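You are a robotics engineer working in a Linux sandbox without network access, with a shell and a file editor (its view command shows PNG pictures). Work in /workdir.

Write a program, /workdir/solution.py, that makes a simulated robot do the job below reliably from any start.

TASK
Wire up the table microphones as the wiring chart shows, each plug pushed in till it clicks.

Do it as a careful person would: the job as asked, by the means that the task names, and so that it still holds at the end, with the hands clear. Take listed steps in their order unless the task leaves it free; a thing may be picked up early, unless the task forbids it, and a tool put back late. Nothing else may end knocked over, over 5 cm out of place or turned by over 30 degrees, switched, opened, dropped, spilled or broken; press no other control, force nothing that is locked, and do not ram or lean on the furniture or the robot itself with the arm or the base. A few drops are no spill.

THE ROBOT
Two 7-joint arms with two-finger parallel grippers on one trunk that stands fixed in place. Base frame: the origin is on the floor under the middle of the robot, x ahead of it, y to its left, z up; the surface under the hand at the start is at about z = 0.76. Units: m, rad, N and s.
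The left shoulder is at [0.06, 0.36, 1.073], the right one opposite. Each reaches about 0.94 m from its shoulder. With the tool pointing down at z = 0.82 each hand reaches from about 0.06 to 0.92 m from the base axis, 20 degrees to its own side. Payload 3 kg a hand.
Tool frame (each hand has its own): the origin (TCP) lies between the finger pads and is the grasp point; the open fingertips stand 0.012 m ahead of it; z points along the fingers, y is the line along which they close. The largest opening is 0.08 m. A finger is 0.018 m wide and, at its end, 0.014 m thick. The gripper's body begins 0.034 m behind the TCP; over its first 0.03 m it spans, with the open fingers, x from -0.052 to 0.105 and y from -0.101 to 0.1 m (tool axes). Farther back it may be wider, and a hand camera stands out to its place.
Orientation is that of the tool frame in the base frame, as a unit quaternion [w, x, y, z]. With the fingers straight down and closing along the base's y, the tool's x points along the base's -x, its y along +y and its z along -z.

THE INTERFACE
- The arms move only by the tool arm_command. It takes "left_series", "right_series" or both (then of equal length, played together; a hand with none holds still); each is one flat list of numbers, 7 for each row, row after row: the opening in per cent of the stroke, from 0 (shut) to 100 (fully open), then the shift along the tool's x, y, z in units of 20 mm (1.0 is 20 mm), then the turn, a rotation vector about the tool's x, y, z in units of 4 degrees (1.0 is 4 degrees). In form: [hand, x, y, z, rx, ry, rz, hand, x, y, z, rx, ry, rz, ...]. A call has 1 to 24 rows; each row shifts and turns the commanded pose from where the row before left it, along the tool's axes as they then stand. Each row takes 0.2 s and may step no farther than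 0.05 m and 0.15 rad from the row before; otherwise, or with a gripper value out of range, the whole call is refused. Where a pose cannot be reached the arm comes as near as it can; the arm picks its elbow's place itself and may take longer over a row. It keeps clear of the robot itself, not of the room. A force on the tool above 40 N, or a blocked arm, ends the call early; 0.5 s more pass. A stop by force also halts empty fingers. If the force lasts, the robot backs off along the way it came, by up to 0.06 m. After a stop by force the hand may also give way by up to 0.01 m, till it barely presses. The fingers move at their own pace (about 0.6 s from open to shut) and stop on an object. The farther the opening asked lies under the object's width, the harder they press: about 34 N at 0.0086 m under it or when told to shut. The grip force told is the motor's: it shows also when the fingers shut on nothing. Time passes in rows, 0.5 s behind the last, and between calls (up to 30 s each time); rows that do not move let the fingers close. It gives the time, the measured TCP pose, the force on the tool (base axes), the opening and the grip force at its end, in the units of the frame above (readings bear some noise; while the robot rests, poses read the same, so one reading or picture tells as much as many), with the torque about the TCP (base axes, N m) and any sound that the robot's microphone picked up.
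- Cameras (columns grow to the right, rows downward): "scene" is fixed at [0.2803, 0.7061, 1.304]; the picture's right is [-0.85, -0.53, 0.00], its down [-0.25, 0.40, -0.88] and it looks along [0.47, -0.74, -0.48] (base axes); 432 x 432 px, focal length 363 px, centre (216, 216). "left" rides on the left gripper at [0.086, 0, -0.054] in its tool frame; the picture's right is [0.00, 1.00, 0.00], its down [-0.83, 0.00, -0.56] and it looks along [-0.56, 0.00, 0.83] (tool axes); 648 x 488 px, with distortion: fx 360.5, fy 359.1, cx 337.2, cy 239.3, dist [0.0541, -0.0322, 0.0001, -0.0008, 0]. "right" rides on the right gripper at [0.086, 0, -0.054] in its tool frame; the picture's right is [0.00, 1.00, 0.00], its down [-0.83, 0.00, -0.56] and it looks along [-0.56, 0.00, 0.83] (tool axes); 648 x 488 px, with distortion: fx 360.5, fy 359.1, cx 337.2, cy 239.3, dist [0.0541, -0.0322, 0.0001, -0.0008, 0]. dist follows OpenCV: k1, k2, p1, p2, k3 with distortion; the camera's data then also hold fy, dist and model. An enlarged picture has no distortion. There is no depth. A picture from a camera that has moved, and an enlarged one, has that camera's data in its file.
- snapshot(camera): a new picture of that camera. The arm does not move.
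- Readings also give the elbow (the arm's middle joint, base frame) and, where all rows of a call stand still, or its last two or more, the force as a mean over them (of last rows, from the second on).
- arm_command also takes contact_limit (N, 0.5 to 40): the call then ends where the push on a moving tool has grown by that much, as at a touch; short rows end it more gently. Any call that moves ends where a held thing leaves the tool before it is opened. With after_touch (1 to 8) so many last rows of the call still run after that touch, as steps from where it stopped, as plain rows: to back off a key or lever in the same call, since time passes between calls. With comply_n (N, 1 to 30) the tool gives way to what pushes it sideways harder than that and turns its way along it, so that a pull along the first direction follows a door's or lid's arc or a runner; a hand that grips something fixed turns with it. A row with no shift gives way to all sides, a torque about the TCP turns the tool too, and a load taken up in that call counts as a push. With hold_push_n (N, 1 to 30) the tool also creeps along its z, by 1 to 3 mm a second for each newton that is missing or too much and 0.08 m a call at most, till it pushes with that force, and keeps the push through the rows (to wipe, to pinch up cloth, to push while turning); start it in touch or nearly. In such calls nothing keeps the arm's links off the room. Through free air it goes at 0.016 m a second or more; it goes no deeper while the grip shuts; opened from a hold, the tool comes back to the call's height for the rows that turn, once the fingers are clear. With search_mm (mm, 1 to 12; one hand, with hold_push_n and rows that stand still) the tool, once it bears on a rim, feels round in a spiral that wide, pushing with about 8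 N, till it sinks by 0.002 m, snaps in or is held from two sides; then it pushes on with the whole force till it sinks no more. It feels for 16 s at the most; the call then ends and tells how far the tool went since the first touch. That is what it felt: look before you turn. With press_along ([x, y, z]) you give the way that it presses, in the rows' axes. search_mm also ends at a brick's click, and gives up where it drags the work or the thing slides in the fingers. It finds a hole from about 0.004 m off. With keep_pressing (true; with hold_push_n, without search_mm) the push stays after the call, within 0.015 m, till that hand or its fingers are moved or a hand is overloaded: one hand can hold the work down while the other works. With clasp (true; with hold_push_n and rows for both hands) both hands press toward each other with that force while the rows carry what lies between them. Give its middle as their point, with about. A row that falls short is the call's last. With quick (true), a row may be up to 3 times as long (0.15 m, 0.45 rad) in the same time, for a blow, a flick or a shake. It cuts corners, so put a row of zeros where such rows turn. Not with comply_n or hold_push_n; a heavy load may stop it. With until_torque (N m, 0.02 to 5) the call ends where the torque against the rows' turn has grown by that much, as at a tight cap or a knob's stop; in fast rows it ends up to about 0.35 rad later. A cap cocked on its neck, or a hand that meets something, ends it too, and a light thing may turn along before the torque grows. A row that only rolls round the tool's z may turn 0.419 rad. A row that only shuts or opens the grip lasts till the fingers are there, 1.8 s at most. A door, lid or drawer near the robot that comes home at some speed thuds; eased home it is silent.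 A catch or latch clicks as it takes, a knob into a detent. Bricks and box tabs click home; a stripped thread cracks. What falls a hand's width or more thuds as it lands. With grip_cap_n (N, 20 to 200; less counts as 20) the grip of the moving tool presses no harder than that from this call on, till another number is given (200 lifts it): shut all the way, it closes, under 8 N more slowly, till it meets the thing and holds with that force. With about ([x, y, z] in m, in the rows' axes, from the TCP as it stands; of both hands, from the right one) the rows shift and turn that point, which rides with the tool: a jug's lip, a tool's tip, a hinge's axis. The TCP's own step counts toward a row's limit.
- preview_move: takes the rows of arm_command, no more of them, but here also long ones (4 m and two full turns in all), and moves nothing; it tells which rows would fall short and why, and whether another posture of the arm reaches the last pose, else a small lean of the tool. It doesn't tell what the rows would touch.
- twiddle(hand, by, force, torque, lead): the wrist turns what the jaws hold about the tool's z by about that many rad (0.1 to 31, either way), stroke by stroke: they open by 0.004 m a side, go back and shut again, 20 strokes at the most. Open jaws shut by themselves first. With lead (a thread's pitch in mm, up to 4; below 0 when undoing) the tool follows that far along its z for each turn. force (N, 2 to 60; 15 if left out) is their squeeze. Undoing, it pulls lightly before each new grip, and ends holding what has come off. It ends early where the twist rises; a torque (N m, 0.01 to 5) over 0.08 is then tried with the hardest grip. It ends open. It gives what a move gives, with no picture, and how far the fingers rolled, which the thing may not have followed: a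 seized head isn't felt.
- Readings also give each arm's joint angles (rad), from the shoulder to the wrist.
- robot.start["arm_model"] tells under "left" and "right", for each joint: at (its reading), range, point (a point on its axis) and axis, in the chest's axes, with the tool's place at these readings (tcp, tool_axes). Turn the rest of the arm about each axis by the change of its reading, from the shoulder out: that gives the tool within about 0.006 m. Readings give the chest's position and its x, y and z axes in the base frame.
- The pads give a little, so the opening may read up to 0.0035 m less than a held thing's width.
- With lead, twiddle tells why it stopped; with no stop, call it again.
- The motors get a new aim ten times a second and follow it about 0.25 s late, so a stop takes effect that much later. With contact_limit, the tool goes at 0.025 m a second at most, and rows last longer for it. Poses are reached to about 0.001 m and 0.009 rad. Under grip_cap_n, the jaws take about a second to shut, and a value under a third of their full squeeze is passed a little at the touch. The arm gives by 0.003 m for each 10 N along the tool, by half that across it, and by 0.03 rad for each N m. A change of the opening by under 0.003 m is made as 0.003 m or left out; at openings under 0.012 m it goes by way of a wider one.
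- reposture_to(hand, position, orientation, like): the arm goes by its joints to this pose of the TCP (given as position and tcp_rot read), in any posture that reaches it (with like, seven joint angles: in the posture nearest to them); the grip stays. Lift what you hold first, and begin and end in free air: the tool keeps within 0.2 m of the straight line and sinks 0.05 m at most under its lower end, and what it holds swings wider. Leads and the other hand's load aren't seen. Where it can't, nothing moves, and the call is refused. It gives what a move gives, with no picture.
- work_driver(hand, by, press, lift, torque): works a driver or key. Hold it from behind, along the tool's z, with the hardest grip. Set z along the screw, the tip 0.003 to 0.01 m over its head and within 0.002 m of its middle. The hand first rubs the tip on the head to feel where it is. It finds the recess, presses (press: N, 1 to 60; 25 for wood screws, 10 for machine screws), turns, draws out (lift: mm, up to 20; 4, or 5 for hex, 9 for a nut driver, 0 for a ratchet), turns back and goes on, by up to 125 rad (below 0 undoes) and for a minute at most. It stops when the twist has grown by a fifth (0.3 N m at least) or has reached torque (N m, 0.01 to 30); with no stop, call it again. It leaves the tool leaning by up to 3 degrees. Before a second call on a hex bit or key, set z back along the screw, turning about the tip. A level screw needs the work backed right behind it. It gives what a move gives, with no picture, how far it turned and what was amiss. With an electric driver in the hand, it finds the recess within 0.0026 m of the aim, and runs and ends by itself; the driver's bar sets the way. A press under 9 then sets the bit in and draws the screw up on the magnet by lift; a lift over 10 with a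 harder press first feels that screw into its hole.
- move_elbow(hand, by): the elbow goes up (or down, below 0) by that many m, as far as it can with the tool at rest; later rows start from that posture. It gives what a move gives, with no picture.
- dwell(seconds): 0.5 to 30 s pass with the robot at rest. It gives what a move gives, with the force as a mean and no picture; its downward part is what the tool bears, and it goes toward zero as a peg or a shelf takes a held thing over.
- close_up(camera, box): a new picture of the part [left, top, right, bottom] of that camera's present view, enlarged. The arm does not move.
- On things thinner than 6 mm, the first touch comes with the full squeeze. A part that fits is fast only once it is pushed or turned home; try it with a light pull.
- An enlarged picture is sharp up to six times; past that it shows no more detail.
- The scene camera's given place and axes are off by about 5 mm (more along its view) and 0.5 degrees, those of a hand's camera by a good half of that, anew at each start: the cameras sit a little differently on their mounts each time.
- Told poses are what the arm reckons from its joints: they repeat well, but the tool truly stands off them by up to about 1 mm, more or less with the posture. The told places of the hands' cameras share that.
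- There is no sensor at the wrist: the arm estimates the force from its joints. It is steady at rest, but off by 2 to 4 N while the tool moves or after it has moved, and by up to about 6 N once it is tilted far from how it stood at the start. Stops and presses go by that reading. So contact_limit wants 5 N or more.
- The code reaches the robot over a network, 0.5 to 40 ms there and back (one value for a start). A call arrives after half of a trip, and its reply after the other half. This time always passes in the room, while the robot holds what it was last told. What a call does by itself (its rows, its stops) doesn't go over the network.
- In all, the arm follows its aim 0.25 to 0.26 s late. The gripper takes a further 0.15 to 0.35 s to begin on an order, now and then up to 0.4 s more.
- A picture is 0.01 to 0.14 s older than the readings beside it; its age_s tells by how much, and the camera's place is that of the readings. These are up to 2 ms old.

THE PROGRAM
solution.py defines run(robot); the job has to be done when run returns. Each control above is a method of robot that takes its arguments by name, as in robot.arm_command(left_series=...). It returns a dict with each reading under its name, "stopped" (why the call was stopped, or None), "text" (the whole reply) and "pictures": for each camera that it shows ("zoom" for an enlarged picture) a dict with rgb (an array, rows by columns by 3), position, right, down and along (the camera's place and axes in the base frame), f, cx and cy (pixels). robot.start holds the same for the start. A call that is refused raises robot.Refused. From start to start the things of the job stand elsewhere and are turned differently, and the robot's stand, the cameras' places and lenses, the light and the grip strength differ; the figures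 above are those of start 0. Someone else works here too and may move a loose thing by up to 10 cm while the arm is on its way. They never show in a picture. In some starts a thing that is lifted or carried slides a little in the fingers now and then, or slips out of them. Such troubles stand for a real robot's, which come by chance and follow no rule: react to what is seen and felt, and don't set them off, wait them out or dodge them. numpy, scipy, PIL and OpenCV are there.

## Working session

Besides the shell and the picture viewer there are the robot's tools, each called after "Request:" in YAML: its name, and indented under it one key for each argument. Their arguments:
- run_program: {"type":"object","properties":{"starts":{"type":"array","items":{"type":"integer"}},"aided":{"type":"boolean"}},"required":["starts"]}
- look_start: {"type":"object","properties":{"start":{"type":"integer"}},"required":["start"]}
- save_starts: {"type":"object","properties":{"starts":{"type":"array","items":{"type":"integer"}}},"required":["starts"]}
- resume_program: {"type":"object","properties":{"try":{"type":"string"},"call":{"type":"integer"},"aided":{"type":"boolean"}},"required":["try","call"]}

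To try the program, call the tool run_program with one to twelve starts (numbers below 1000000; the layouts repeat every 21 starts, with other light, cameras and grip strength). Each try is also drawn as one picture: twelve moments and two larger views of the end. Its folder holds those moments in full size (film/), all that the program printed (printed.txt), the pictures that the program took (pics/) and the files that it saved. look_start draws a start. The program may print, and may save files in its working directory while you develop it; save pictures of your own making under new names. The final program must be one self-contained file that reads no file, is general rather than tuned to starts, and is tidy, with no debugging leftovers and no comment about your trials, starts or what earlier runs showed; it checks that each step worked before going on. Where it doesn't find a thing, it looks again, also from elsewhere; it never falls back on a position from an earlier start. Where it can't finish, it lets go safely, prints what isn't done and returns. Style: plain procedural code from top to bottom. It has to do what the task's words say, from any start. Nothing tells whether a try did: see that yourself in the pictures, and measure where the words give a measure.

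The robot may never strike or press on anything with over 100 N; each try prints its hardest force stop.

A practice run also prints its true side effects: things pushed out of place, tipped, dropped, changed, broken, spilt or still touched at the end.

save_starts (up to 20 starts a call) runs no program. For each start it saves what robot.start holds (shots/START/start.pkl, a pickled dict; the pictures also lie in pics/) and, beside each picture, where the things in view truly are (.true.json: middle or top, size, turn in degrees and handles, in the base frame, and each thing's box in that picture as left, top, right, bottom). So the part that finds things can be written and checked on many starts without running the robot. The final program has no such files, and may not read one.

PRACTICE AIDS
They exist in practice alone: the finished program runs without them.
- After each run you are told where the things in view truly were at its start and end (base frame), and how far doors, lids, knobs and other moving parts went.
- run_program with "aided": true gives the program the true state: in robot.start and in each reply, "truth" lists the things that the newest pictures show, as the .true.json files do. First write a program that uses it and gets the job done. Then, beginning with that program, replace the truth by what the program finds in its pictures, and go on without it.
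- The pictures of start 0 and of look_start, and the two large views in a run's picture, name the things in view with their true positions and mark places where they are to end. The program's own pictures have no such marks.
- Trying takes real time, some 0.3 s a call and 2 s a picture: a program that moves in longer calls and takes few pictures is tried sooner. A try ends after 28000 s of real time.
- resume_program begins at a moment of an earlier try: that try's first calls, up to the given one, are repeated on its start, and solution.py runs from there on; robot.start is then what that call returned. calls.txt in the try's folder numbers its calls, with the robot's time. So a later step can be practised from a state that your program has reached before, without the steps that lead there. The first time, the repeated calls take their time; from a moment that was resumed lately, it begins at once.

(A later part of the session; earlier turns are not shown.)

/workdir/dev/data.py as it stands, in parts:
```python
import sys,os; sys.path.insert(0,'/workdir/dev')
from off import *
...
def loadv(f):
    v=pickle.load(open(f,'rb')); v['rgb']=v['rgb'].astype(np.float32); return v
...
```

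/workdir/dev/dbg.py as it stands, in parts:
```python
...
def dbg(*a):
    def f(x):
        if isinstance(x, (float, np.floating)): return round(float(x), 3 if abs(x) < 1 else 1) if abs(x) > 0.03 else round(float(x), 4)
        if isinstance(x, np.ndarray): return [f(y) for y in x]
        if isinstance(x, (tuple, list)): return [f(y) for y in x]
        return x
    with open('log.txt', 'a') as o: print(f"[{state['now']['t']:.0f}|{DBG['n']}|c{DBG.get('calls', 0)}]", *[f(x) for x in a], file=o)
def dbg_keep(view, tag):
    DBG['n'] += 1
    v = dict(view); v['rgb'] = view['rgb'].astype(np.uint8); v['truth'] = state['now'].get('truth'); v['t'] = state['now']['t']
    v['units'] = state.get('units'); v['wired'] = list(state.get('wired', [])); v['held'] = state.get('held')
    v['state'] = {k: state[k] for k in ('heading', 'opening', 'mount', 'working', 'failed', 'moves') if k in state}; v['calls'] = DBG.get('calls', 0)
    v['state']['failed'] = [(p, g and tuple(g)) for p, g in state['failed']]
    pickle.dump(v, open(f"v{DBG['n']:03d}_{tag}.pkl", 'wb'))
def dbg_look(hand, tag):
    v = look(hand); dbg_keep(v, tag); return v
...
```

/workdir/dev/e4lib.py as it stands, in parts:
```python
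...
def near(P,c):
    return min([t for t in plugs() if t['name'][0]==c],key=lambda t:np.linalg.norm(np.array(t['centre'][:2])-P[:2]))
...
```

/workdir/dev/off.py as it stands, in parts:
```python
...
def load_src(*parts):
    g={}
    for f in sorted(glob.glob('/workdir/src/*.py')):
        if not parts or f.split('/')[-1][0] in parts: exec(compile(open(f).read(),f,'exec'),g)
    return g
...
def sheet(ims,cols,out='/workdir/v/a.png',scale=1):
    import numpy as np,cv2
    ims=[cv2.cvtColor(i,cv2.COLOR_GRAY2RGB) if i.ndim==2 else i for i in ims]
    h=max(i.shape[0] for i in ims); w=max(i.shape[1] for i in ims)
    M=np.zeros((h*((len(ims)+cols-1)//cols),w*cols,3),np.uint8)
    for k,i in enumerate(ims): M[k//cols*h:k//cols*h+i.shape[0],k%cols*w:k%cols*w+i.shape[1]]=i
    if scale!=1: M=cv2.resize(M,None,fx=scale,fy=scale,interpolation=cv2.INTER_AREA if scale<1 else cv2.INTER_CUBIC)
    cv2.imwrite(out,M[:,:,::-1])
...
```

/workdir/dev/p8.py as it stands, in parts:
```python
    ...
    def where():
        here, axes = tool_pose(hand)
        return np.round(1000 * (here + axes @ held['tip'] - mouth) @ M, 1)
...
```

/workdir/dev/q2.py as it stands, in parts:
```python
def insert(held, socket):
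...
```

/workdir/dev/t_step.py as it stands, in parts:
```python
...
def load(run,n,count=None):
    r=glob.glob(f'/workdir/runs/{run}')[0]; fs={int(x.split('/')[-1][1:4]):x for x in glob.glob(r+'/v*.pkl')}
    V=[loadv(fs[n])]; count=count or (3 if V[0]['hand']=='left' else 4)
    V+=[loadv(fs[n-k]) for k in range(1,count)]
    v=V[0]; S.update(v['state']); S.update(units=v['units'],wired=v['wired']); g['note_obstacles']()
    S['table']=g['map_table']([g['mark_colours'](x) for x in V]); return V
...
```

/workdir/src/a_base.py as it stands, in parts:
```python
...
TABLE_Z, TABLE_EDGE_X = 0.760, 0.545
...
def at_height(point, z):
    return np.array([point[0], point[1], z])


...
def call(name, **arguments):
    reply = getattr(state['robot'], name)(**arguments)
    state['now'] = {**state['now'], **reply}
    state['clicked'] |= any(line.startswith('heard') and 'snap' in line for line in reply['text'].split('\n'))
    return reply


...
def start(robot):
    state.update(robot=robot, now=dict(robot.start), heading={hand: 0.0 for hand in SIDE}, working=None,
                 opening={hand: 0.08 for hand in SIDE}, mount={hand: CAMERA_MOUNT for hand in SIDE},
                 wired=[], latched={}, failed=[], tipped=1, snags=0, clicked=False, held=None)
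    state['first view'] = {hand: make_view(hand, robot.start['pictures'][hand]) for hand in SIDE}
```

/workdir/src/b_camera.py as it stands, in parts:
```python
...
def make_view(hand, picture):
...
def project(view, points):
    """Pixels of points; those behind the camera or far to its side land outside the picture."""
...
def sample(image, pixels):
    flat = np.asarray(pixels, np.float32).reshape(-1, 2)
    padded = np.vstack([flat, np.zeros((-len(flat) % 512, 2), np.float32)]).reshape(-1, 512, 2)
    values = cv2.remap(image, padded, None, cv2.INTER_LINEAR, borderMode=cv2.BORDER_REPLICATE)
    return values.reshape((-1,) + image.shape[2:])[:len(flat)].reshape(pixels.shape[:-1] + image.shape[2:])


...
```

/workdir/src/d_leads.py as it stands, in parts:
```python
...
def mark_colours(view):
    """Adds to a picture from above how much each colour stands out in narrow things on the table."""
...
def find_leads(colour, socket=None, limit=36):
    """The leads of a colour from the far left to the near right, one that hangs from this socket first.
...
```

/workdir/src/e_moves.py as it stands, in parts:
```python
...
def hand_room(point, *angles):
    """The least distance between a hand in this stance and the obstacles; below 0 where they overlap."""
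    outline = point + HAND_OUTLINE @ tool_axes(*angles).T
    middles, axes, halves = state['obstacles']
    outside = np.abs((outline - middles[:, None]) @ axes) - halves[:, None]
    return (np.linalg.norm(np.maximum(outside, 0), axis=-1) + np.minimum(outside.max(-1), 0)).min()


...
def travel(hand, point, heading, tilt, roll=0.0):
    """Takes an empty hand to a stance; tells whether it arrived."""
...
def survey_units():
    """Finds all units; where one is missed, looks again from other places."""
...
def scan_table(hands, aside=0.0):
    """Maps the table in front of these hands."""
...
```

View /workdir/v/a.png

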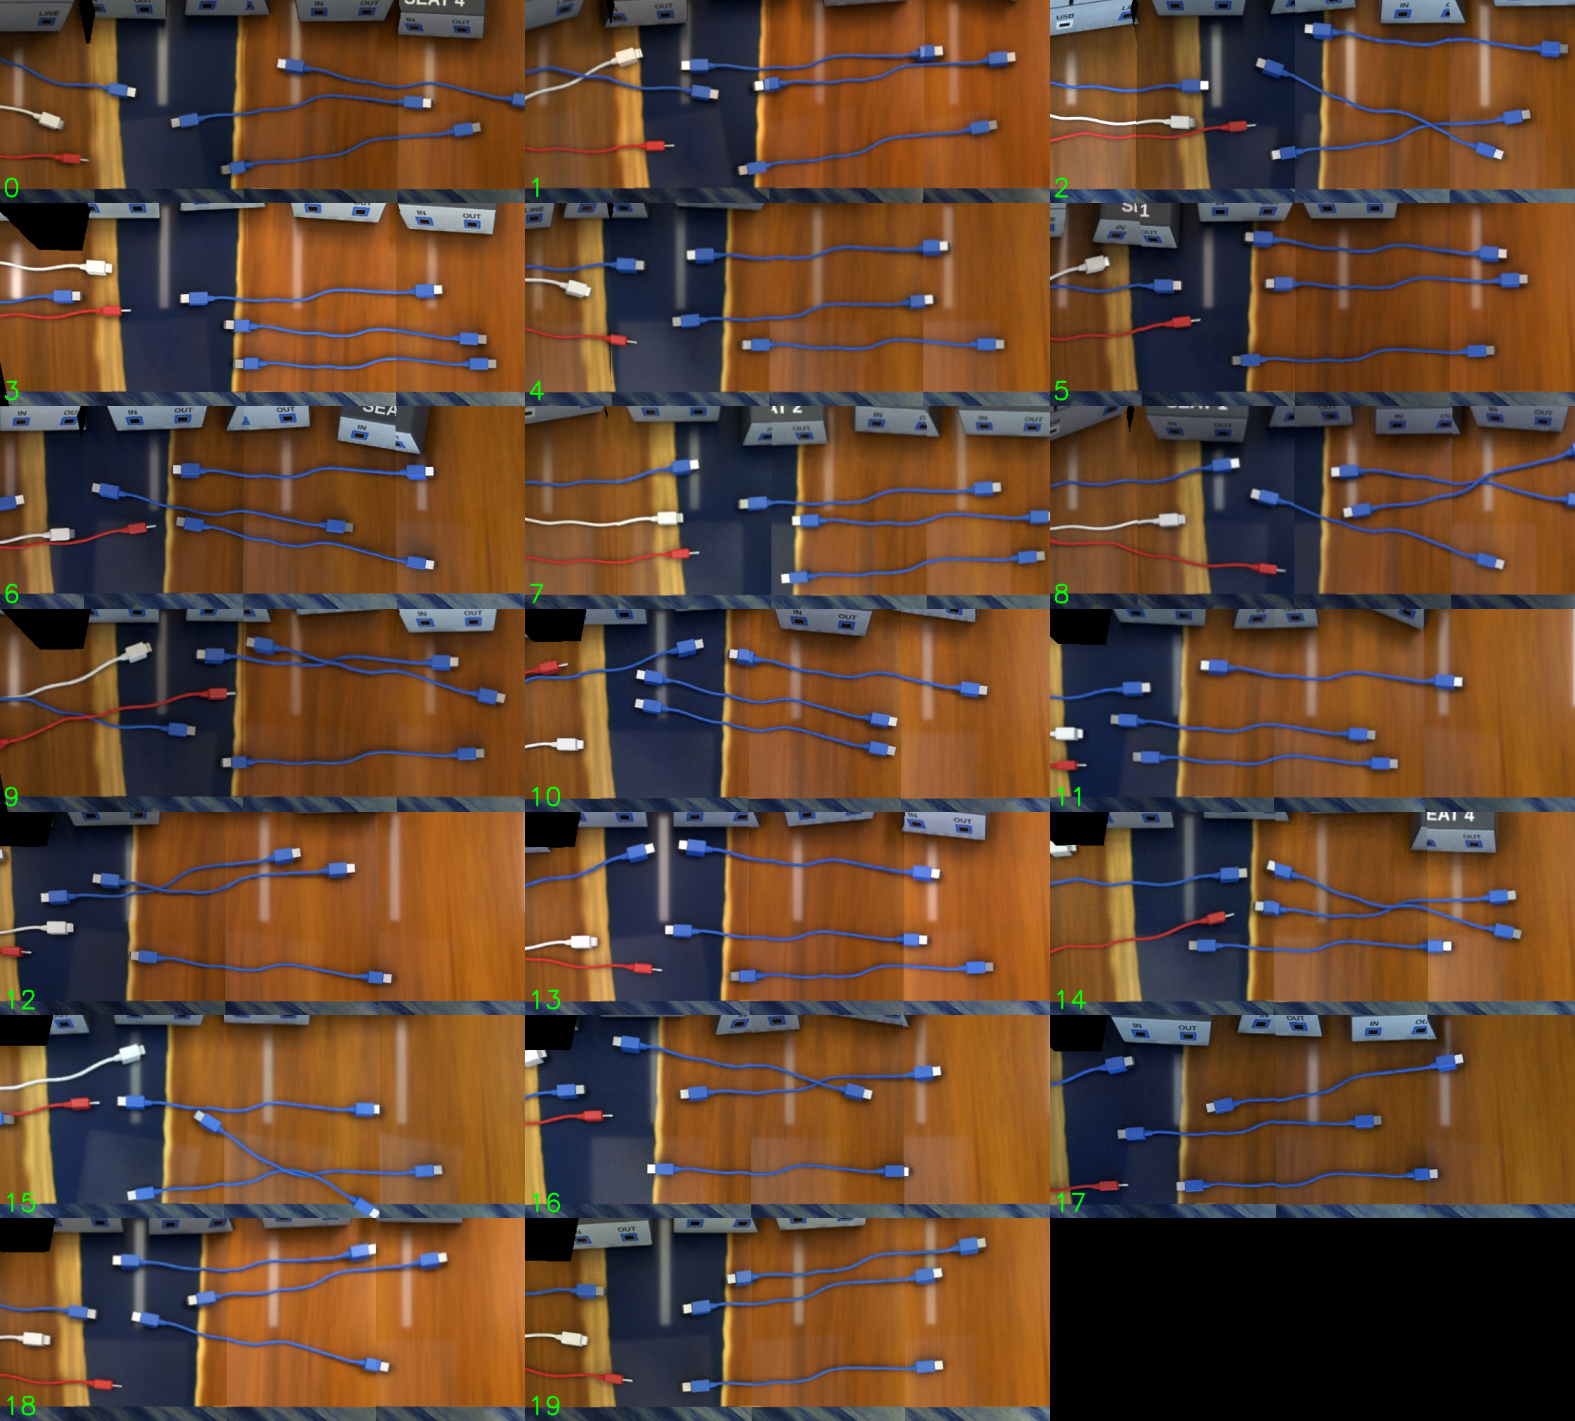

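```bash
cd /workdir; cat dev/mk.sh; cat > dev/rX.py <<'EOF'

def run(robot):
    start(robot)
    survey_units()
    scan_table(['right'])
    leads = find_leads('blue')
    for a in range(len(leads)):
        for b in range(a):
            d = cdist(leads[a]['cord'], leads[b]['cord'])
            if d.min() < 0.005:
                place = at_height(leads[a]['cord'][d.min(1) < 0.005].mean(0), TABLE_Z + 0.004)
                dbg('cross', a, b, place)
                for k, (off, tilt) in enumerate((((0.03, 0, 0.10), -18), ((-0.0, 0, 0.11), 0), ((-0.03, 0, 0.08), 20), ((0.07, 0, 0.14), -18))):
                    point = place + off
                    while hand_room(point, 0, tilt) < 0.01: point += [-0.003, 0, 0.003]
                    travel('right', point, 0, tilt)
                    v = dbg_look('right', 'cross')
                    px = project(v, place); r = 0.045 * 360 / np.linalg.norm(place - v['origin'])
                    box = [int(max(px[0] - r, 0)), int(max(px[1] - r * 0.75, 0)), int(min(px[0] + r, 647)), int(min(px[1] + r * 0.75, 487))]
                    try:
                        z = call('close_up', camera='right', box=box)['pictures']['zoom']
                        zv = make_view('right', z); zv['leads'] = [leads[a], leads[b]]; zv['place'] = place
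                        dbg_keep(zv, 'zoom')
                    except robot.Refused as e: dbg(str(e))
EOF
dev/mk.sh dev/rlib.py dev/rX.py
```

```text
#!/bin/bash
cd /workdir; cat src/*.py dev/dbg.py "$@" > solution.py; python3 -m py_compile solution.py
```

Request:
run_program:
  starts: [2,8,9,12,14,15,16]
  aided: true

```text
start 2: the program ran to its end; ended at 40 s after 33 calls; force stops 0; side effects: none; picture: runs/064_start2/film.png
truly, at the start (base frame, m): red audio lead middle [0.627, -0.005, 0.763]; red audio plug middle [0.613, 0.159, 0.766], turned 5.0 degrees; red audio plug middle [0.64, -0.169, 0.766], turned -175.0 degrees; white usb lead middle [0.654, 0.076, 0.763]; white usb plug middle [0.662, 0.238, 0.766], turned -3.0 degrees; white usb plug middle [0.646, -0.086, 0.766], turned 177.0 degrees; blue network lead middle [0.699, 0.061, 0.763]; blue network plug middle [0.701, 0.225, 0.766], turned -1.0 degrees; blue network plug middle [0.698, -0.104, 0.766], turned 179.0 degrees; blue network lead middle [0.664, -0.371, 0.764]; blue network plug middle [0.722, -0.217, 0.766], turned -20.0 degrees; blue network plug middle [0.606, -0.525, 0.767], turned 160.0 degrees; blue network lead middle [0.628, -0.4, 0.763]; blue network plug middle [0.602, -0.238, 0.766], turned 9.0 degrees; blue network plug middle [0.654, -0.563, 0.766], turned -171.0 degrees; blue network lead middle [0.763, -0.452, 0.763]
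truly, at the end (base frame, m): red audio lead middle [0.627, -0.005, 0.763]; red audio plug middle [0.613, 0.159, 0.766], turned 5.0 degrees; white usb lead middle [0.654, 0.076, 0.763]; white usb plug middle [0.662, 0.238, 0.766], turned -3.0 degrees; white usb plug middle [0.646, -0.086, 0.766], turned 177.0 degrees; blue network lead middle [0.699, 0.061, 0.763]; blue network plug middle [0.701, 0.225, 0.766], turned -1.0 degrees; blue network plug middle [0.698, -0.104, 0.766], turned 179.0 degrees; blue network lead middle [0.664, -0.371, 0.764]; blue network plug middle [0.722, -0.217, 0.766], turned -20.0 degrees; blue network plug middle [0.606, -0.525, 0.767], turned 160.0 degrees; blue network lead middle [0.628, -0.4, 0.763]; blue network plug middle [0.602, -0.238, 0.766], turned 9.0 degrees; blue network plug middle [0.654, -0.563, 0.766], turned -171.0 degrees; blue network lead middle [0.763, -0.452, 0.763]; blue network plug middle [0.776, -0.288, 0.766], turned -5.0 degrees

start 8: the program ran to its end; ended at 41 s after 33 calls; force stops 0; side effects: none; picture: runs/064_start8/film.png
truly, at the start (base frame, m): red audio lead middle [0.607, -0.046, 0.763]; red audio plug middle [0.627, 0.117, 0.766], turned -7.0 degrees; red audio plug middle [0.587, -0.21, 0.766], turned 173.0 degrees; white usb lead middle [0.646, 0.093, 0.763]; white usb plug middle [0.636, 0.255, 0.766], turned 4.0 degrees; white usb plug middle [0.656, -0.069, 0.766], turned -176.0 degrees; blue network lead middle [0.71, 0.017, 0.763]; blue network plug middle [0.687, 0.18, 0.766], turned 8.0 degrees; blue network plug middle [0.732, -0.146, 0.766], turned -172.0 degrees; blue network lead middle [0.643, -0.366, 0.763]; blue network plug middle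 [0.687, -0.208, 0.766], turned -15.0 degrees; blue network plug middle [0.599, -0.525, 0.766], turned 164.0 degrees; blue network lead middle [0.708, -0.501, 0.765]; blue network plug middle [0.669, -0.342, 0.766], turned 10.0 degrees; blue network plug middle [0.758, -0.658, 0.766], turned -161.0 degrees; blue network lead middle [0.709, -0.488, 0.763]
truly, at the end (base frame, m): red audio lead middle [0.607, -0.046, 0.763]; red audio plug middle [0.627, 0.117, 0.766], turned -7.0 degrees; red audio plug middle [0.587, -0.21, 0.766], turned 173.0 degrees; white usb lead middle [0.646, 0.093, 0.763]; white usb plug middle [0.636, 0.255, 0.766], turned 4.0 degrees; white usb plug middle [0.656, -0.069, 0.766], turned -176.0 degrees; blue network lead middle [0.71, 0.017, 0.763]; blue network plug middle [0.687, 0.18, 0.766], turned 8.0 degrees; blue network plug middle [0.732, -0.146, 0.766], turned -172.0 degrees; blue network lead middle [0.643, -0.366, 0.763]; blue network plug middle [0.687, -0.208, 0.766], turned -15.0 degrees; blue network plug middle [0.599, -0.525, 0.766], turned 164.0 degrees; blue network lead middle [0.708, -0.501, 0.765]; blue network plug middle [0.669, -0.342, 0.766], turned 10.0 degrees; blue network plug middle [0.758, -0.658, 0.766], turned -161.0 degrees; blue network lead middle [0.709, -0.488, 0.763]

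start 9: the program ran to its end; ended at 41 s after 33 calls; force stops 0; side effects: none; picture: runs/064_start9/film.png
truly, at the start (base frame, m): red audio lead middle [0.668, -0.048, 0.765]; red audio plug middle [0.625, 0.111, 0.766], turned 13.0 degrees; red audio plug middle [0.697, -0.21, 0.766], turned -178.0 degrees; white usb lead middle [0.701, 0.06, 0.763]; white usb plug middle [0.645, 0.213, 0.766], turned 20.0 degrees; white usb plug middle [0.755, -0.093, 0.766], turned -160.0 degrees; blue network lead middle [0.671, 0.008, 0.764]; blue network plug middle [0.696, 0.171, 0.767], turned -8.0 degrees; blue network plug middle [0.646, -0.154, 0.766], turned 174.0 degrees; blue network lead middle [0.606, -0.403, 0.763]; blue network plug middle [0.6, -0.238, 0.766], turned 2.0 degrees; blue network plug middle [0.612, -0.567, 0.766], turned -178.0 degrees; blue network lead middle [0.746, -0.367, 0.763]; blue network plug middle [0.75, -0.202, 0.766], turned -2.0 degrees; blue network plug middle [0.741, -0.531, 0.766], turned 178.0 degrees; blue network lead middle [0.731, -0.436, 0.765]
truly, at the end (base frame, m): red audio plug middle [0.625, 0.111, 0.766], turned 13.0 degrees; red audio plug middle [0.697, -0.21, 0.766], turned -178.0 degrees; white usb lead middle [0.701, 0.06, 0.763]; white usb plug middle [0.645, 0.213, 0.766], turned 20.0 degrees; blue network lead middle [0.671, 0.008, 0.764]; blue network plug middle [0.696, 0.171, 0.767], turned -8.0 degrees; blue network lead middle [0.746, -0.367, 0.763]; blue network plug middle [0.75, -0.202, 0.766], turned -2.0 degrees; blue network plug middle [0.741, -0.531, 0.766], turned 178.0 degrees; blue network lead middle [0.731, -0.436, 0.765]; blue network plug middle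 [0.765, -0.275, 0.767], turned -10.0 degrees; seat three microphone middle [0.926, -0.376, 0.921], turned -86.0 degrees; seat two microphone middle [0.913, -0.226, 0.921], turned -91.0 degrees; seat four microphone middle [0.898, -0.541, 0.921], turned -89.0 degrees; seat one microphone middle [0.912, -0.065, 0.921], turned -90.0 degrees

start 12: the program ran to its end; ended at 36 s after 31 calls; force stops 0; side effects: none; picture: runs/064_start12/film.png
truly, at the start (base frame, m): red audio lead middle [0.622, 0.242, 0.763]; red audio plug middle [0.649, 0.404, 0.766], turned -21.0 degrees; red audio plug middle [0.621, 0.078, 0.766], turned 177.0 degrees; white usb lead middle [0.656, 0.179, 0.763]; white usb plug middle [0.665, 0.342, 0.766], turned -5.0 degrees; white usb plug middle [0.655, 0.016, 0.766], turned -180.0 degrees; blue network lead middle [0.726, 0.277, 0.763]; blue network plug middle [0.698, 0.439, 0.766], turned 10.0 degrees; blue network plug middle [0.754, 0.115, 0.766], turned -170.0 degrees; blue network lead middle [0.599, -0.274, 0.763]; blue network plug middle [0.613, -0.111, 0.766], turned -5.0 degrees; blue network plug middle [0.584, -0.438, 0.766], turned 175.0 degrees; blue network lead middle [0.724, -0.146, 0.763]; blue network plug middle [0.698, 0.015, 0.766], turned 4.0 degrees; blue network plug middle [0.757, -0.306, 0.766], turned -170.0 degrees; blue network lead middle [0.72, -0.22, 0.764]
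truly, at the end (base frame, m): red audio lead middle [0.622, 0.242, 0.763]; red audio plug middle [0.649, 0.404, 0.766], turned -21.0 degrees; red audio plug middle [0.621, 0.078, 0.766], turned 177.0 degrees; white usb lead middle [0.656, 0.179, 0.763]; white usb plug middle [0.665, 0.342, 0.766], turned -5.0 degrees; white usb plug middle [0.655, 0.016, 0.766], turned -180.0 degrees; blue network lead middle [0.726, 0.277, 0.763]; blue network plug middle [0.698, 0.439, 0.766], turned 10.0 degrees; blue network plug middle [0.754, 0.115, 0.766], turned -170.0 degrees; blue network plug middle [0.613, -0.111, 0.766], turned -5.0 degrees; blue network lead middle [0.724, -0.146, 0.763]; blue network plug middle [0.698, 0.015, 0.766], turned 4.0 degrees; blue network plug middle [0.757, -0.306, 0.766], turned -170.0 degrees; blue network lead middle [0.72, -0.22, 0.764]; blue network plug middle [0.721, -0.058, 0.767], turned -7.0 degrees; seat two microphone middle [0.914, -0.065, 0.921], turned -89.0 degrees

start 14: the program ran to its end; ended at 37 s after 33 calls; force stops 0; side effects: none; picture: runs/064_start14/film.png
truly, at the start (base frame, m): red audio lead middle [0.634, 0.023, 0.763]; red audio plug middle [0.599, 0.185, 0.766], turned 12.0 degrees; red audio plug middle [0.669, -0.138, 0.766], turned -168.0 degrees; white usb lead middle [0.757, 0.248, 0.763]; white usb plug middle [0.743, 0.41, 0.766], turned 5.0 degrees; white usb plug middle [0.77, 0.086, 0.766], turned -175.0 degrees; blue network lead middle [0.722, 0.008, 0.763]; blue network plug middle [0.713, 0.172, 0.766], turned 3.0 degrees; blue network plug middle [0.73, -0.156, 0.766], turned -177.0 degrees; blue network lead middle [0.629, -0.285, 0.763]; blue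 network plug middle [0.63, -0.12, 0.766], turned 0.0 degrees; blue network plug middle [0.629, -0.449, 0.766], turned 180.0 degrees; blue network lead middle [0.689, -0.388, 0.765]; blue network plug middle [0.736, -0.231, 0.766], turned -17.0 degrees; blue network plug middle [0.649, -0.548, 0.766], turned 167.0 degrees; blue network lead middle [0.685, -0.377, 0.763]
truly, at the end (base frame, m): red audio lead middle [0.634, 0.023, 0.763]; red audio plug middle [0.599, 0.185, 0.766], turned 12.0 degrees; red audio plug middle [0.669, -0.138, 0.766], turned -168.0 degrees; white usb lead middle [0.757, 0.248, 0.763]; white usb plug middle [0.743, 0.41, 0.766], turned 5.0 degrees; white usb plug middle [0.77, 0.086, 0.766], turned -175.0 degrees; blue network lead middle [0.722, 0.008, 0.763]; blue network plug middle [0.713, 0.172, 0.766], turned 3.0 degrees; blue network lead middle [0.629, -0.285, 0.763]; blue network plug middle [0.63, -0.12, 0.766], turned 0.0 degrees; blue network plug middle [0.629, -0.449, 0.766], turned 180.0 degrees; blue network lead middle [0.689, -0.388, 0.765]; blue network plug middle [0.736, -0.231, 0.766], turned -17.0 degrees; blue network plug middle [0.649, -0.548, 0.766], turned 167.0 degrees; blue network lead middle [0.685, -0.377, 0.763]; blue network plug middle [0.683, -0.213, 0.766], turned -4.0 degrees

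start 15: the program ran to its end; ended at 39 s after 33 calls; force stops 0; side effects: none; picture: runs/064_start15/film.png
truly, at the start (base frame, m): red audio lead middle [0.682, 0.146, 0.764]; red audio plug middle [0.67, 0.311, 0.767], turned 5.0 degrees; red audio plug middle [0.693, -0.018, 0.766], turned -176.0 degrees; white usb lead middle [0.719, 0.071, 0.764]; white usb plug middle [0.665, 0.222, 0.767], turned 26.0 degrees; white usb plug middle [0.762, -0.085, 0.766], turned -164.0 degrees; blue network lead middle [0.684, 0.266, 0.764]; blue network plug middle [0.689, 0.431, 0.766], turned -2.0 degrees; blue network plug middle [0.673, 0.102, 0.768], turned 173.0 degrees; blue network lead middle [0.581, -0.267, 0.764]; blue network plug middle [0.565, -0.105, 0.766], turned 8.0 degrees; blue network plug middle [0.547, -0.419, 0.766], turned 146.0 degrees; blue network lead middle [0.606, -0.346, 0.764]; blue network plug middle [0.665, -0.198, 0.766], turned -32.0 degrees; blue network plug middle [0.598, -0.508, 0.766], turned -176.0 degrees; blue network lead middle [0.689, -0.256, 0.763]
truly, at the end (base frame, m): red audio lead middle [0.682, 0.146, 0.764]; red audio plug middle [0.67, 0.311, 0.767], turned 5.0 degrees; white usb lead middle [0.719, 0.071, 0.764]; white usb plug middle [0.665, 0.222, 0.767], turned 26.0 degrees; white usb plug middle [0.762, -0.085, 0.766], turned -164.0 degrees; blue network lead middle [0.684, 0.266, 0.764]; blue network plug middle [0.689, 0.431, 0.766], turned -2.0 degrees; blue network plug middle [0.673, 0.102, 0.768], turned 173.0 degrees; blue network lead middle [0.581, -0.267, 0.764]; blue network plug middle [0.565, -0.105, 0.766], turned 8.0 degrees; blue network plug middle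 [0.547, -0.419, 0.766], turned 146.0 degrees; blue network lead middle [0.606, -0.346, 0.764]; blue network plug middle [0.665, -0.198, 0.766], turned -32.0 degrees; blue network plug middle [0.598, -0.508, 0.766], turned -176.0 degrees; blue network lead middle [0.689, -0.256, 0.763]; blue network plug middle [0.694, -0.092, 0.766], turned -2.0 degrees

start 16: the program ran to its end; ended at 42 s after 31 calls; force stops 0; side effects: none; picture: runs/064_start16/film.png
truly, at the start (base frame, m): red audio lead middle [0.672, 0.165, 0.763]; red audio plug middle [0.666, 0.33, 0.766], turned 3.0 degrees; red audio plug middle [0.676, 0.0, 0.766], turned -178.0 degrees; white usb lead middle [0.705, 0.244, 0.763]; white usb plug middle [0.656, 0.399, 0.766], turned 15.0 degrees; white usb plug middle [0.76, 0.091, 0.766], turned -163.0 degrees; blue network lead middle [0.709, 0.201, 0.765]; blue network plug middle [0.703, 0.365, 0.766], turned 6.0 degrees; blue network plug middle [0.711, 0.037, 0.766], turned -176.0 degrees; blue network lead middle [0.599, -0.262, 0.763]; blue network plug middle [0.601, -0.097, 0.766], turned -1.0 degrees; blue network plug middle [0.597, -0.426, 0.766], turned 179.0 degrees; blue network lead middle [0.748, -0.212, 0.764]; blue network plug middle [0.778, -0.05, 0.766], turned -8.0 degrees; blue network plug middle [0.709, -0.371, 0.767], turned 166.0 degrees; blue network lead middle [0.722, -0.308, 0.763]
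truly, at the end (base frame, m): red audio lead middle [0.672, 0.165, 0.763]; red audio plug middle [0.666, 0.33, 0.766], turned 3.0 degrees; red audio plug middle [0.676, 0.0, 0.766], turned -178.0 degrees; white usb lead middle [0.705, 0.244, 0.763]; white usb plug middle [0.656, 0.399, 0.766], turned 15.0 degrees; white usb plug middle [0.76, 0.091, 0.766], turned -163.0 degrees; blue network lead middle [0.709, 0.201, 0.765]; blue network plug middle [0.703, 0.365, 0.766], turned 6.0 degrees; blue network plug middle [0.711, 0.037, 0.766], turned -176.0 degrees; blue network lead middle [0.748, -0.212, 0.764]; blue network plug middle [0.778, -0.05, 0.766], turned -8.0 degrees; blue network plug middle [0.709, -0.371, 0.767], turned 166.0 degrees; blue network lead middle [0.722, -0.308, 0.763]; blue network plug middle [0.707, -0.144, 0.766], turned 5.0 degrees; blue network plug middle [0.737, -0.472, 0.766], turned -175.0 degrees; seat three microphone middle [0.908, -0.224, 0.921], turned -86.0 degrees
```

```bash
cd /workdir; cat runs/064_*/log.txt | cut -c1-200; python3 - <<'EOF'
import sys; sys.path.insert(0,'/workdir/dev')
from data import *
ims=[]
for s in (2,8,9,12,14,15,16):
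    fs=sorted(glob.glob(f'/workdir/runs/064_start{s}/v*_zoom.pkl'))
    for f in fs[:3]:
        v=pickle.load(open(f,'rb')); im=cv2.resize(v['rgb'],(520,390),interpolation=cv2.INTER_AREA)[70:320].copy(); cv2.putText(im,f"{s} {v['rgb'].shape}",(4,22),0,0.6,(0,255,0),2); ims.append(im)
sheet(ims,3,scale=1.0)
EOF
```

```text
[24|8|c19] cross 1 0 [0.71, -0.122, 0.764]
[36|14|c29]    stopped right SHORT 8 (row 8: the arm is stretched; short by 0.008 m and 0.052 rad)
right joints allow a turn about the tool's z of: [1.92, -4.014]
chest position:  [[0.772, -0.122, 0.903], -0.128, -14.7, 0.099]
[25|9|c21] cross 3 2 [0.687, -0.399, 0.764]
[27|9|c21] cross 2 1 [0.594, -0.324, 0.764]
[28|8|c19] cross 1 0 [0.722, -0.317, 0.764]
[28|9|c21] cross 3 2 [0.642, -0.446, 0.764]
[29|9|c21] cross 3 2 [0.709, -0.504, 0.764]
[29|9|c21] cross 2 1 [0.745, -0.369, 0.764]
[41|15|c31]    stopped right SHORT 8 (row 8: the arm is stretched; short by 0.007 m and 0.052 rad)
right joints allow a turn about the tool's z of: [2.094, -3.665]
chest position: [[0.807, -0.37, 0.904], -0.212, -15.2, -0.144]
```

View /workdir/v/a.png

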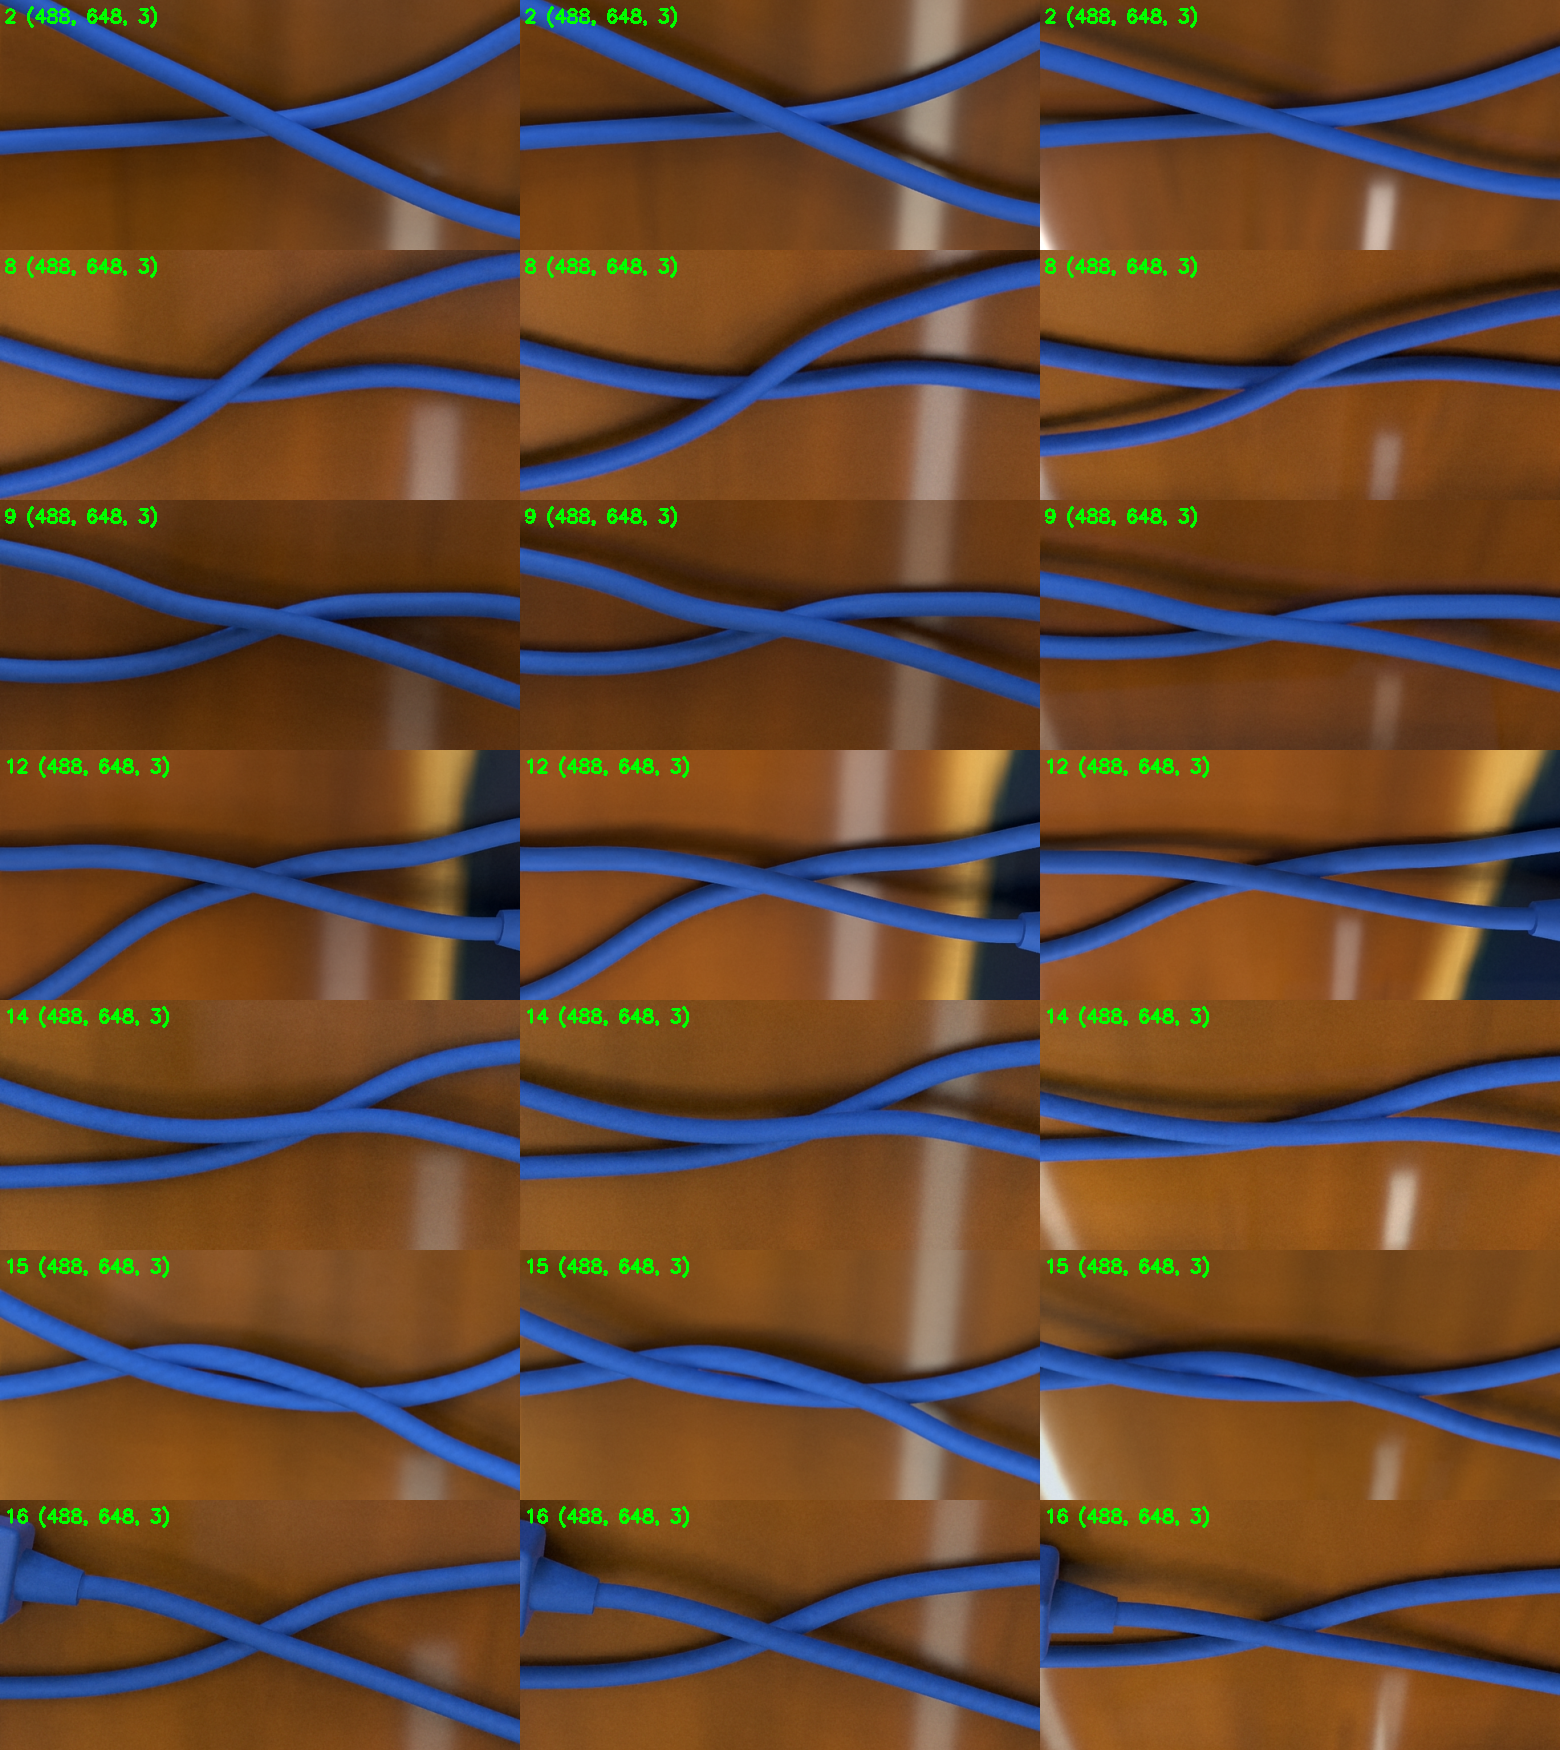

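```bash
cd /workdir; cp -r src old/src10; cat > dev/t_stereo.py <<'EOF'
import sys; sys.path.insert(0,'/workdir/dev')
from data import *
g=load_src(); g['dbg']=lambda *a:None; S=g['state']; globals().update({k:v for k,v in g.items() if not k.startswith('__') and k!='g'})
np.set_printoptions(precision=1,suppress=True,linewidth=200)
ims=[]
for s in (2,8,9,12,14,15,16):
    d=f'/workdir/runs/064_start{s}/'
    over=[loadv(f) for f in sorted(glob.glob(d+'v*_over.pkl'))]; C=[loadv(f) for f in sorted(glob.glob(d+'v*_cross.pkl'))]
    z=loadv(sorted(glob.glob(d+'v*_zoom.pkl'))[0]); S.update(units=z['units'],wired=[]); A,B=z['leads']; place=z['place']
    top=min(over,key=lambda v:abs(v['origin'][1]-place[1]))
    for v in [top]+C: mark_colours(v)
    print('==',s,[np.round((place-v['origin'])[:2]/(v['origin'][2]-place[2]),2).tolist() for v in [top]+C])
    hs=np.arange(-0.002,0.014,0.00025)
    for name,pair in (('scan+2',(top,C[2])),('0+2',(C[0],C[2])),('3+1',(C[3],C[1]))):
      for a,b in ((A,B),(B,A)):
        cord=a['cord'][np.argsort(-a['cord'][:,1])]; gap=cdist(cord,b['cord']).min(1); near=np.where(gap<0.006)[0]
        out=[]
        for i in range(max(near[0]-10,0),min(near[-1]+11,len(cord))):
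            patch=np.stack(np.meshgrid(cord[i,0]+np.arange(-0.005,0.0051,0.001),cord[i,1]+np.arange(-0.002,0.0021,0.001),TABLE_Z+0.0045),-1).reshape(-1,3)
            ray=(patch-pair[0]['origin']); ray/=ray[:,2:]
            P=patch+ray*(hs[:,None,None]-0.0045)
            l1,l2=(sample(v['blue'],project(v,P)) for v in pair)
            l1=l1-l1.mean(1,keepdims=True); l2=l2-l2.mean(1,keepdims=True)
            c=(l1*l2).sum(1)/np.sqrt((l1**2).sum(1)*(l2**2).sum(1)+1e-6)
            out.append(f"{1000*hs[c.argmax()]:.0f}" + ('*' if gap[i]<0.006 else '.' if gap[i]<0.012 else ''))
        print(name, f"{cord[0][0]:.2f}>{cord[-1][0]:.2f}", ' '.join(out))
EOF
python3 dev/t_stereo.py
```

```text
== 2 [[0.17, -0.18], [0.2, 0.0], [0.53, -0.0], [1.28, 0.01], [-0.02, 0.0]]
scan+2 0.61>0.65 2 2 2 2 2 2 2 2 2 2. 0* 2* 7* 5* 2. -2. 3. 3 3 3 4 4 5 5
scan+2 0.71>0.61 5 5 5 6 6 6 6 6 7 7. 8* 8* 7* 5* 6* 8. 8. 8 8 8 8 8 8 8 8
0+2 0.61>0.65 2 2 2 2 2 2 2 2 2 2. 0* 1* 6* 4* 2. -2. 3. 3 3 3 3 3 4 4
0+2 0.71>0.61 4 4 5 5 5 5 5 6 6 6. 7* 7* 6* 5* 5* 7. 7. 7 7 7 7 7 7 7 7
3+1 0.61>0.65 3 3 3 3 3 3 3 3 3 3. 3* 4* 5* 3* 3. 3. 3. 3 3 3 3 4 4 5
3+1 0.71>0.61 4 5 5 5 5 5 5 5 5 6. 6* 6* 5* 5* 6* 6. 6. 6 6 6 6 7 7 7 7
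== 8 [[0.38, 0.22], [0.19, 0.0], [0.52, 0.0], [1.28, 0.01], [-0.02, 0.01]]
scan+2 0.68>0.75 3 3 3 3 4 4 5 5. 6. 7. 5* 3* 4* 6* 7. 7. 6. 6 5 5 5 5 4 4
scan+2 0.73>0.69 1 1 1 2 2 2 2 2. 2. 3. 2* 3* 4* 1* -0. 1. 2 2 2 2 2 2 2 2
0+2 0.68>0.75 3 3 3 4 4 5 5 13. 6. 6. 10* 8* 4* 6* 7. 6. 6. 6 6 6 5 5 5 5
0+2 0.73>0.69 2 2 2 2 2 2 2 2. 2. 3. -2* 9* 4* 5* 0. 2. 3 2 2 2 2 2 2 3
3+1 0.68>0.75 3 3 4 4 5 5 5 5. 6. 6. 6* 14* 5* 5* 7. 7. 7. 6 6 6 6 6 5 5
3+1 0.73>0.69 2 2 2 2 2 3 3 2. 3. 3. 3* 4* 5* 5* 1. 3. 2 3 3 3 3 3 3 3
== 9 [[0.5, -0.04], [0.21, -0.02], [0.54, -0.02], [1.29, -0.03], [0.04, -0.01]]
scan+2 0.76>0.70 6 6 6 6 5 5 6 6. 6. 7. 7* 6* 4* 5* 5. 5. 5 5 5 4 4 4 4 3
scan+2 0.75>0.74 2 2 2 2 1 2 1 1. 1. -0. -0* 4* 4* 4* 3. 3. 3 2 2 2 2 2 2 2
0+2 0.76>0.70 7 7 7 7 7 7 7 7. 7. 8. 8* 7* 5* 6* 7. 7. 6 6 6 6 6 5 5 5
0+2 0.75>0.74 3 3 3 3 3 3 3 3. 2. 1. 1* 7* 6* 5* 3. -2. 3 3 3 3 3 3 3 3
3+1 0.76>0.70 7 7 6 6 6 6 6 6. 6. 7. 7* 4* 5* 6* 6. 6. 6 6 6 5 5 5 5 4
3+1 0.75>0.74 2 2 2 2 2 2 2 2. 3. 2. 3* 4* 5* 4* 3. 3. 2 3 3 2 2 3 2 2
== 12 [[0.39, 0.22], [0.2, 0.01], [0.53, 0.01], [1.31, 0.01], [0.04, 0.01]]
scan+2 0.72>0.74 8 8 8 8 8. 7. 8. 8* 8* 6* 5* 5* 6. 5. 5. 4 4 4 3 3 3 3
scan+2 0.70>0.75 3 3 3 3 3 2 2. 2. 2. 1. -1* 0* 5* 4* 3* -2. 2. 2 2 2 2 2 2 2 2
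0+2 0.72>0.74 7 7 7 7 7. 6. 6. 7* 6* 5* 3* 5* 5. 4. 4. 3 3 3 3 3 3 2
0+2 0.70>0.75 3 2 2 2 2 2 2. 2. 2. 2. -0* 0* 4* 3* 8* -2. 2. 2 2 2 2 2 2 2 2
3+1 0.72>0.74 8 8 8 8 8. 8. 7. 8* 6* 5* 5* 6* 6. 5. 5. 5 4 4 4 3 3 3
3+1 0.70>0.75 4 3 3 3 3 3 3. 3. 3. 2. 2* 6* 5* 5* 4* 4. 3. 3 3 3 3 3 3 3 3
== 14 [[0.31, -0.22], [0.2, -0.01], [0.53, -0.01], [1.3, -0.02], [-0.02, -0.01]]
scan+2 0.73>0.65 4 5 5 5 5 6 6 6. 6. 7. 8* 7* 6* 5* 5* 5* 5* 6* 7. 6. 6. 5. 5 5 4 4 4 4
scan+2 0.68>0.70 2 3 3 3 3 3 3 3 3. 2. 0* 2* 5* 5* 5* 5* 4* 3* 3. -2. 3. 3. 3. 3 3 3 3 4
0+2 0.73>0.65 3 4 4 5 5 5 5 6. 6. 6. 7* 7* 6* 4* 4* 4* 5* 6* 6. 5. 5. 13. 4 4 4 4 4 4
0+2 0.68>0.70 2 2 2 2 2 2 2 2 2. 2. 0* 1* 5* 5* 4* 4* 7* 9* 10. -2. -2. 3. 2. 3 3 3 3 3
3+1 0.73>0.65 3 3 4 4 4 5 5 5. 5. 6. 6* 5* 4* 4* 4* 5* 6* 5* 5. 5. 4. 4. 4 3 3 3 3 3
3+1 0.68>0.70 2 2 2 2 2 2 2 2 2. 2. 1* 4* 4* 4* 4* 4* 13* 3* 3. 3. 3. 2. 2. 2 2 2 3 3
== 15 [[0.01, -0.04], [0.19, -0.0], [0.54, 0.0], [1.28, -0.0], [-0.02, 0.0]]
scan+2 0.65>0.60 7 7 7 7 7 7 7 7 8. 8. 8* 2* 3* 4* 6* 6* 5* 4* 3* 3* 8* 7* 5. 2. 1. 3 3 3 3 3 3 3
scan+2 0.57>0.56 3 3 3 3 3 3 3 3 3 3. 3* 1* 8* 7* 6* 5* 6* 6* 7* 8* 3* 4* 7* 9. 10. 10 10 10 10 10 10 10 9
0+2 0.65>0.60 6 6 6 7 7 7 7 7 7. 7. 6* 1* 2* 4* 5* 5* 5* 4* 3* 3* 8* 7* 10. 2. 0. 3 3 3 3 3 3 3
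0+2 0.57>0.56 3 3 3 3 3 3 3 3 3 3. 3* 1* 2* 7* 6* 5* 6* 6* 7* 7* 3* 3* 7* 9. 10. 9 10 10 10 10 10 10 9
3+1 0.65>0.60 6 6 6 6 6 6 7 7 7. 7. 6* 2* 5* 5* 6* 5* 5* 4* 3* 5* 6* 6* 4. 3. 3. 3 2 2 2 2 2 2
3+1 0.57>0.56 2 2 2 2 3 3 2 3 2 3. 3* 3* 5* 5* 5* 5* 5* 5* 6* 5* 6* 6* 7* 8. 9. 9 9 9 9 9 9 9 9
== 16 [[0.43, 0.2], [0.2, 0.01], [0.52, 0.01], [1.28, 0.01], [-0.03, -0.0]]
scan+2 0.71>0.73 3 3 3 3 3 3 3 3 3. 3. 3* 0* 6* 6* 3. -2. 3 3 3 3 3 3 2 1
scan+2 0.78>0.71 3 3 4 4 4 5 5 5 6. 6. 7* 8* 6* 6* 8. 8. 8 8 8
0+2 0.71>0.73 2 2 2 2 2 2 2 2 2. 2. 2* 0* 5* 8* -2. -2. 3 3 3 3 2 2 -0 -1
0+2 0.78>0.71 3 3 3 3 3 4 4 5 5. 5. 12* 1* 4* 7* 8. 7. 7 7 7
3+1 0.71>0.73 2 2 2 2 2 2 2 2 2. 2. 2* 1* 4* 14* 3. 2. 2 2 2 2 2 2 2 2
3+1 0.78>0.71 2 3 3 3 3 3 4 4 5. 5. 5* 4* 5* 7* 7. 7. 7 7 7
```

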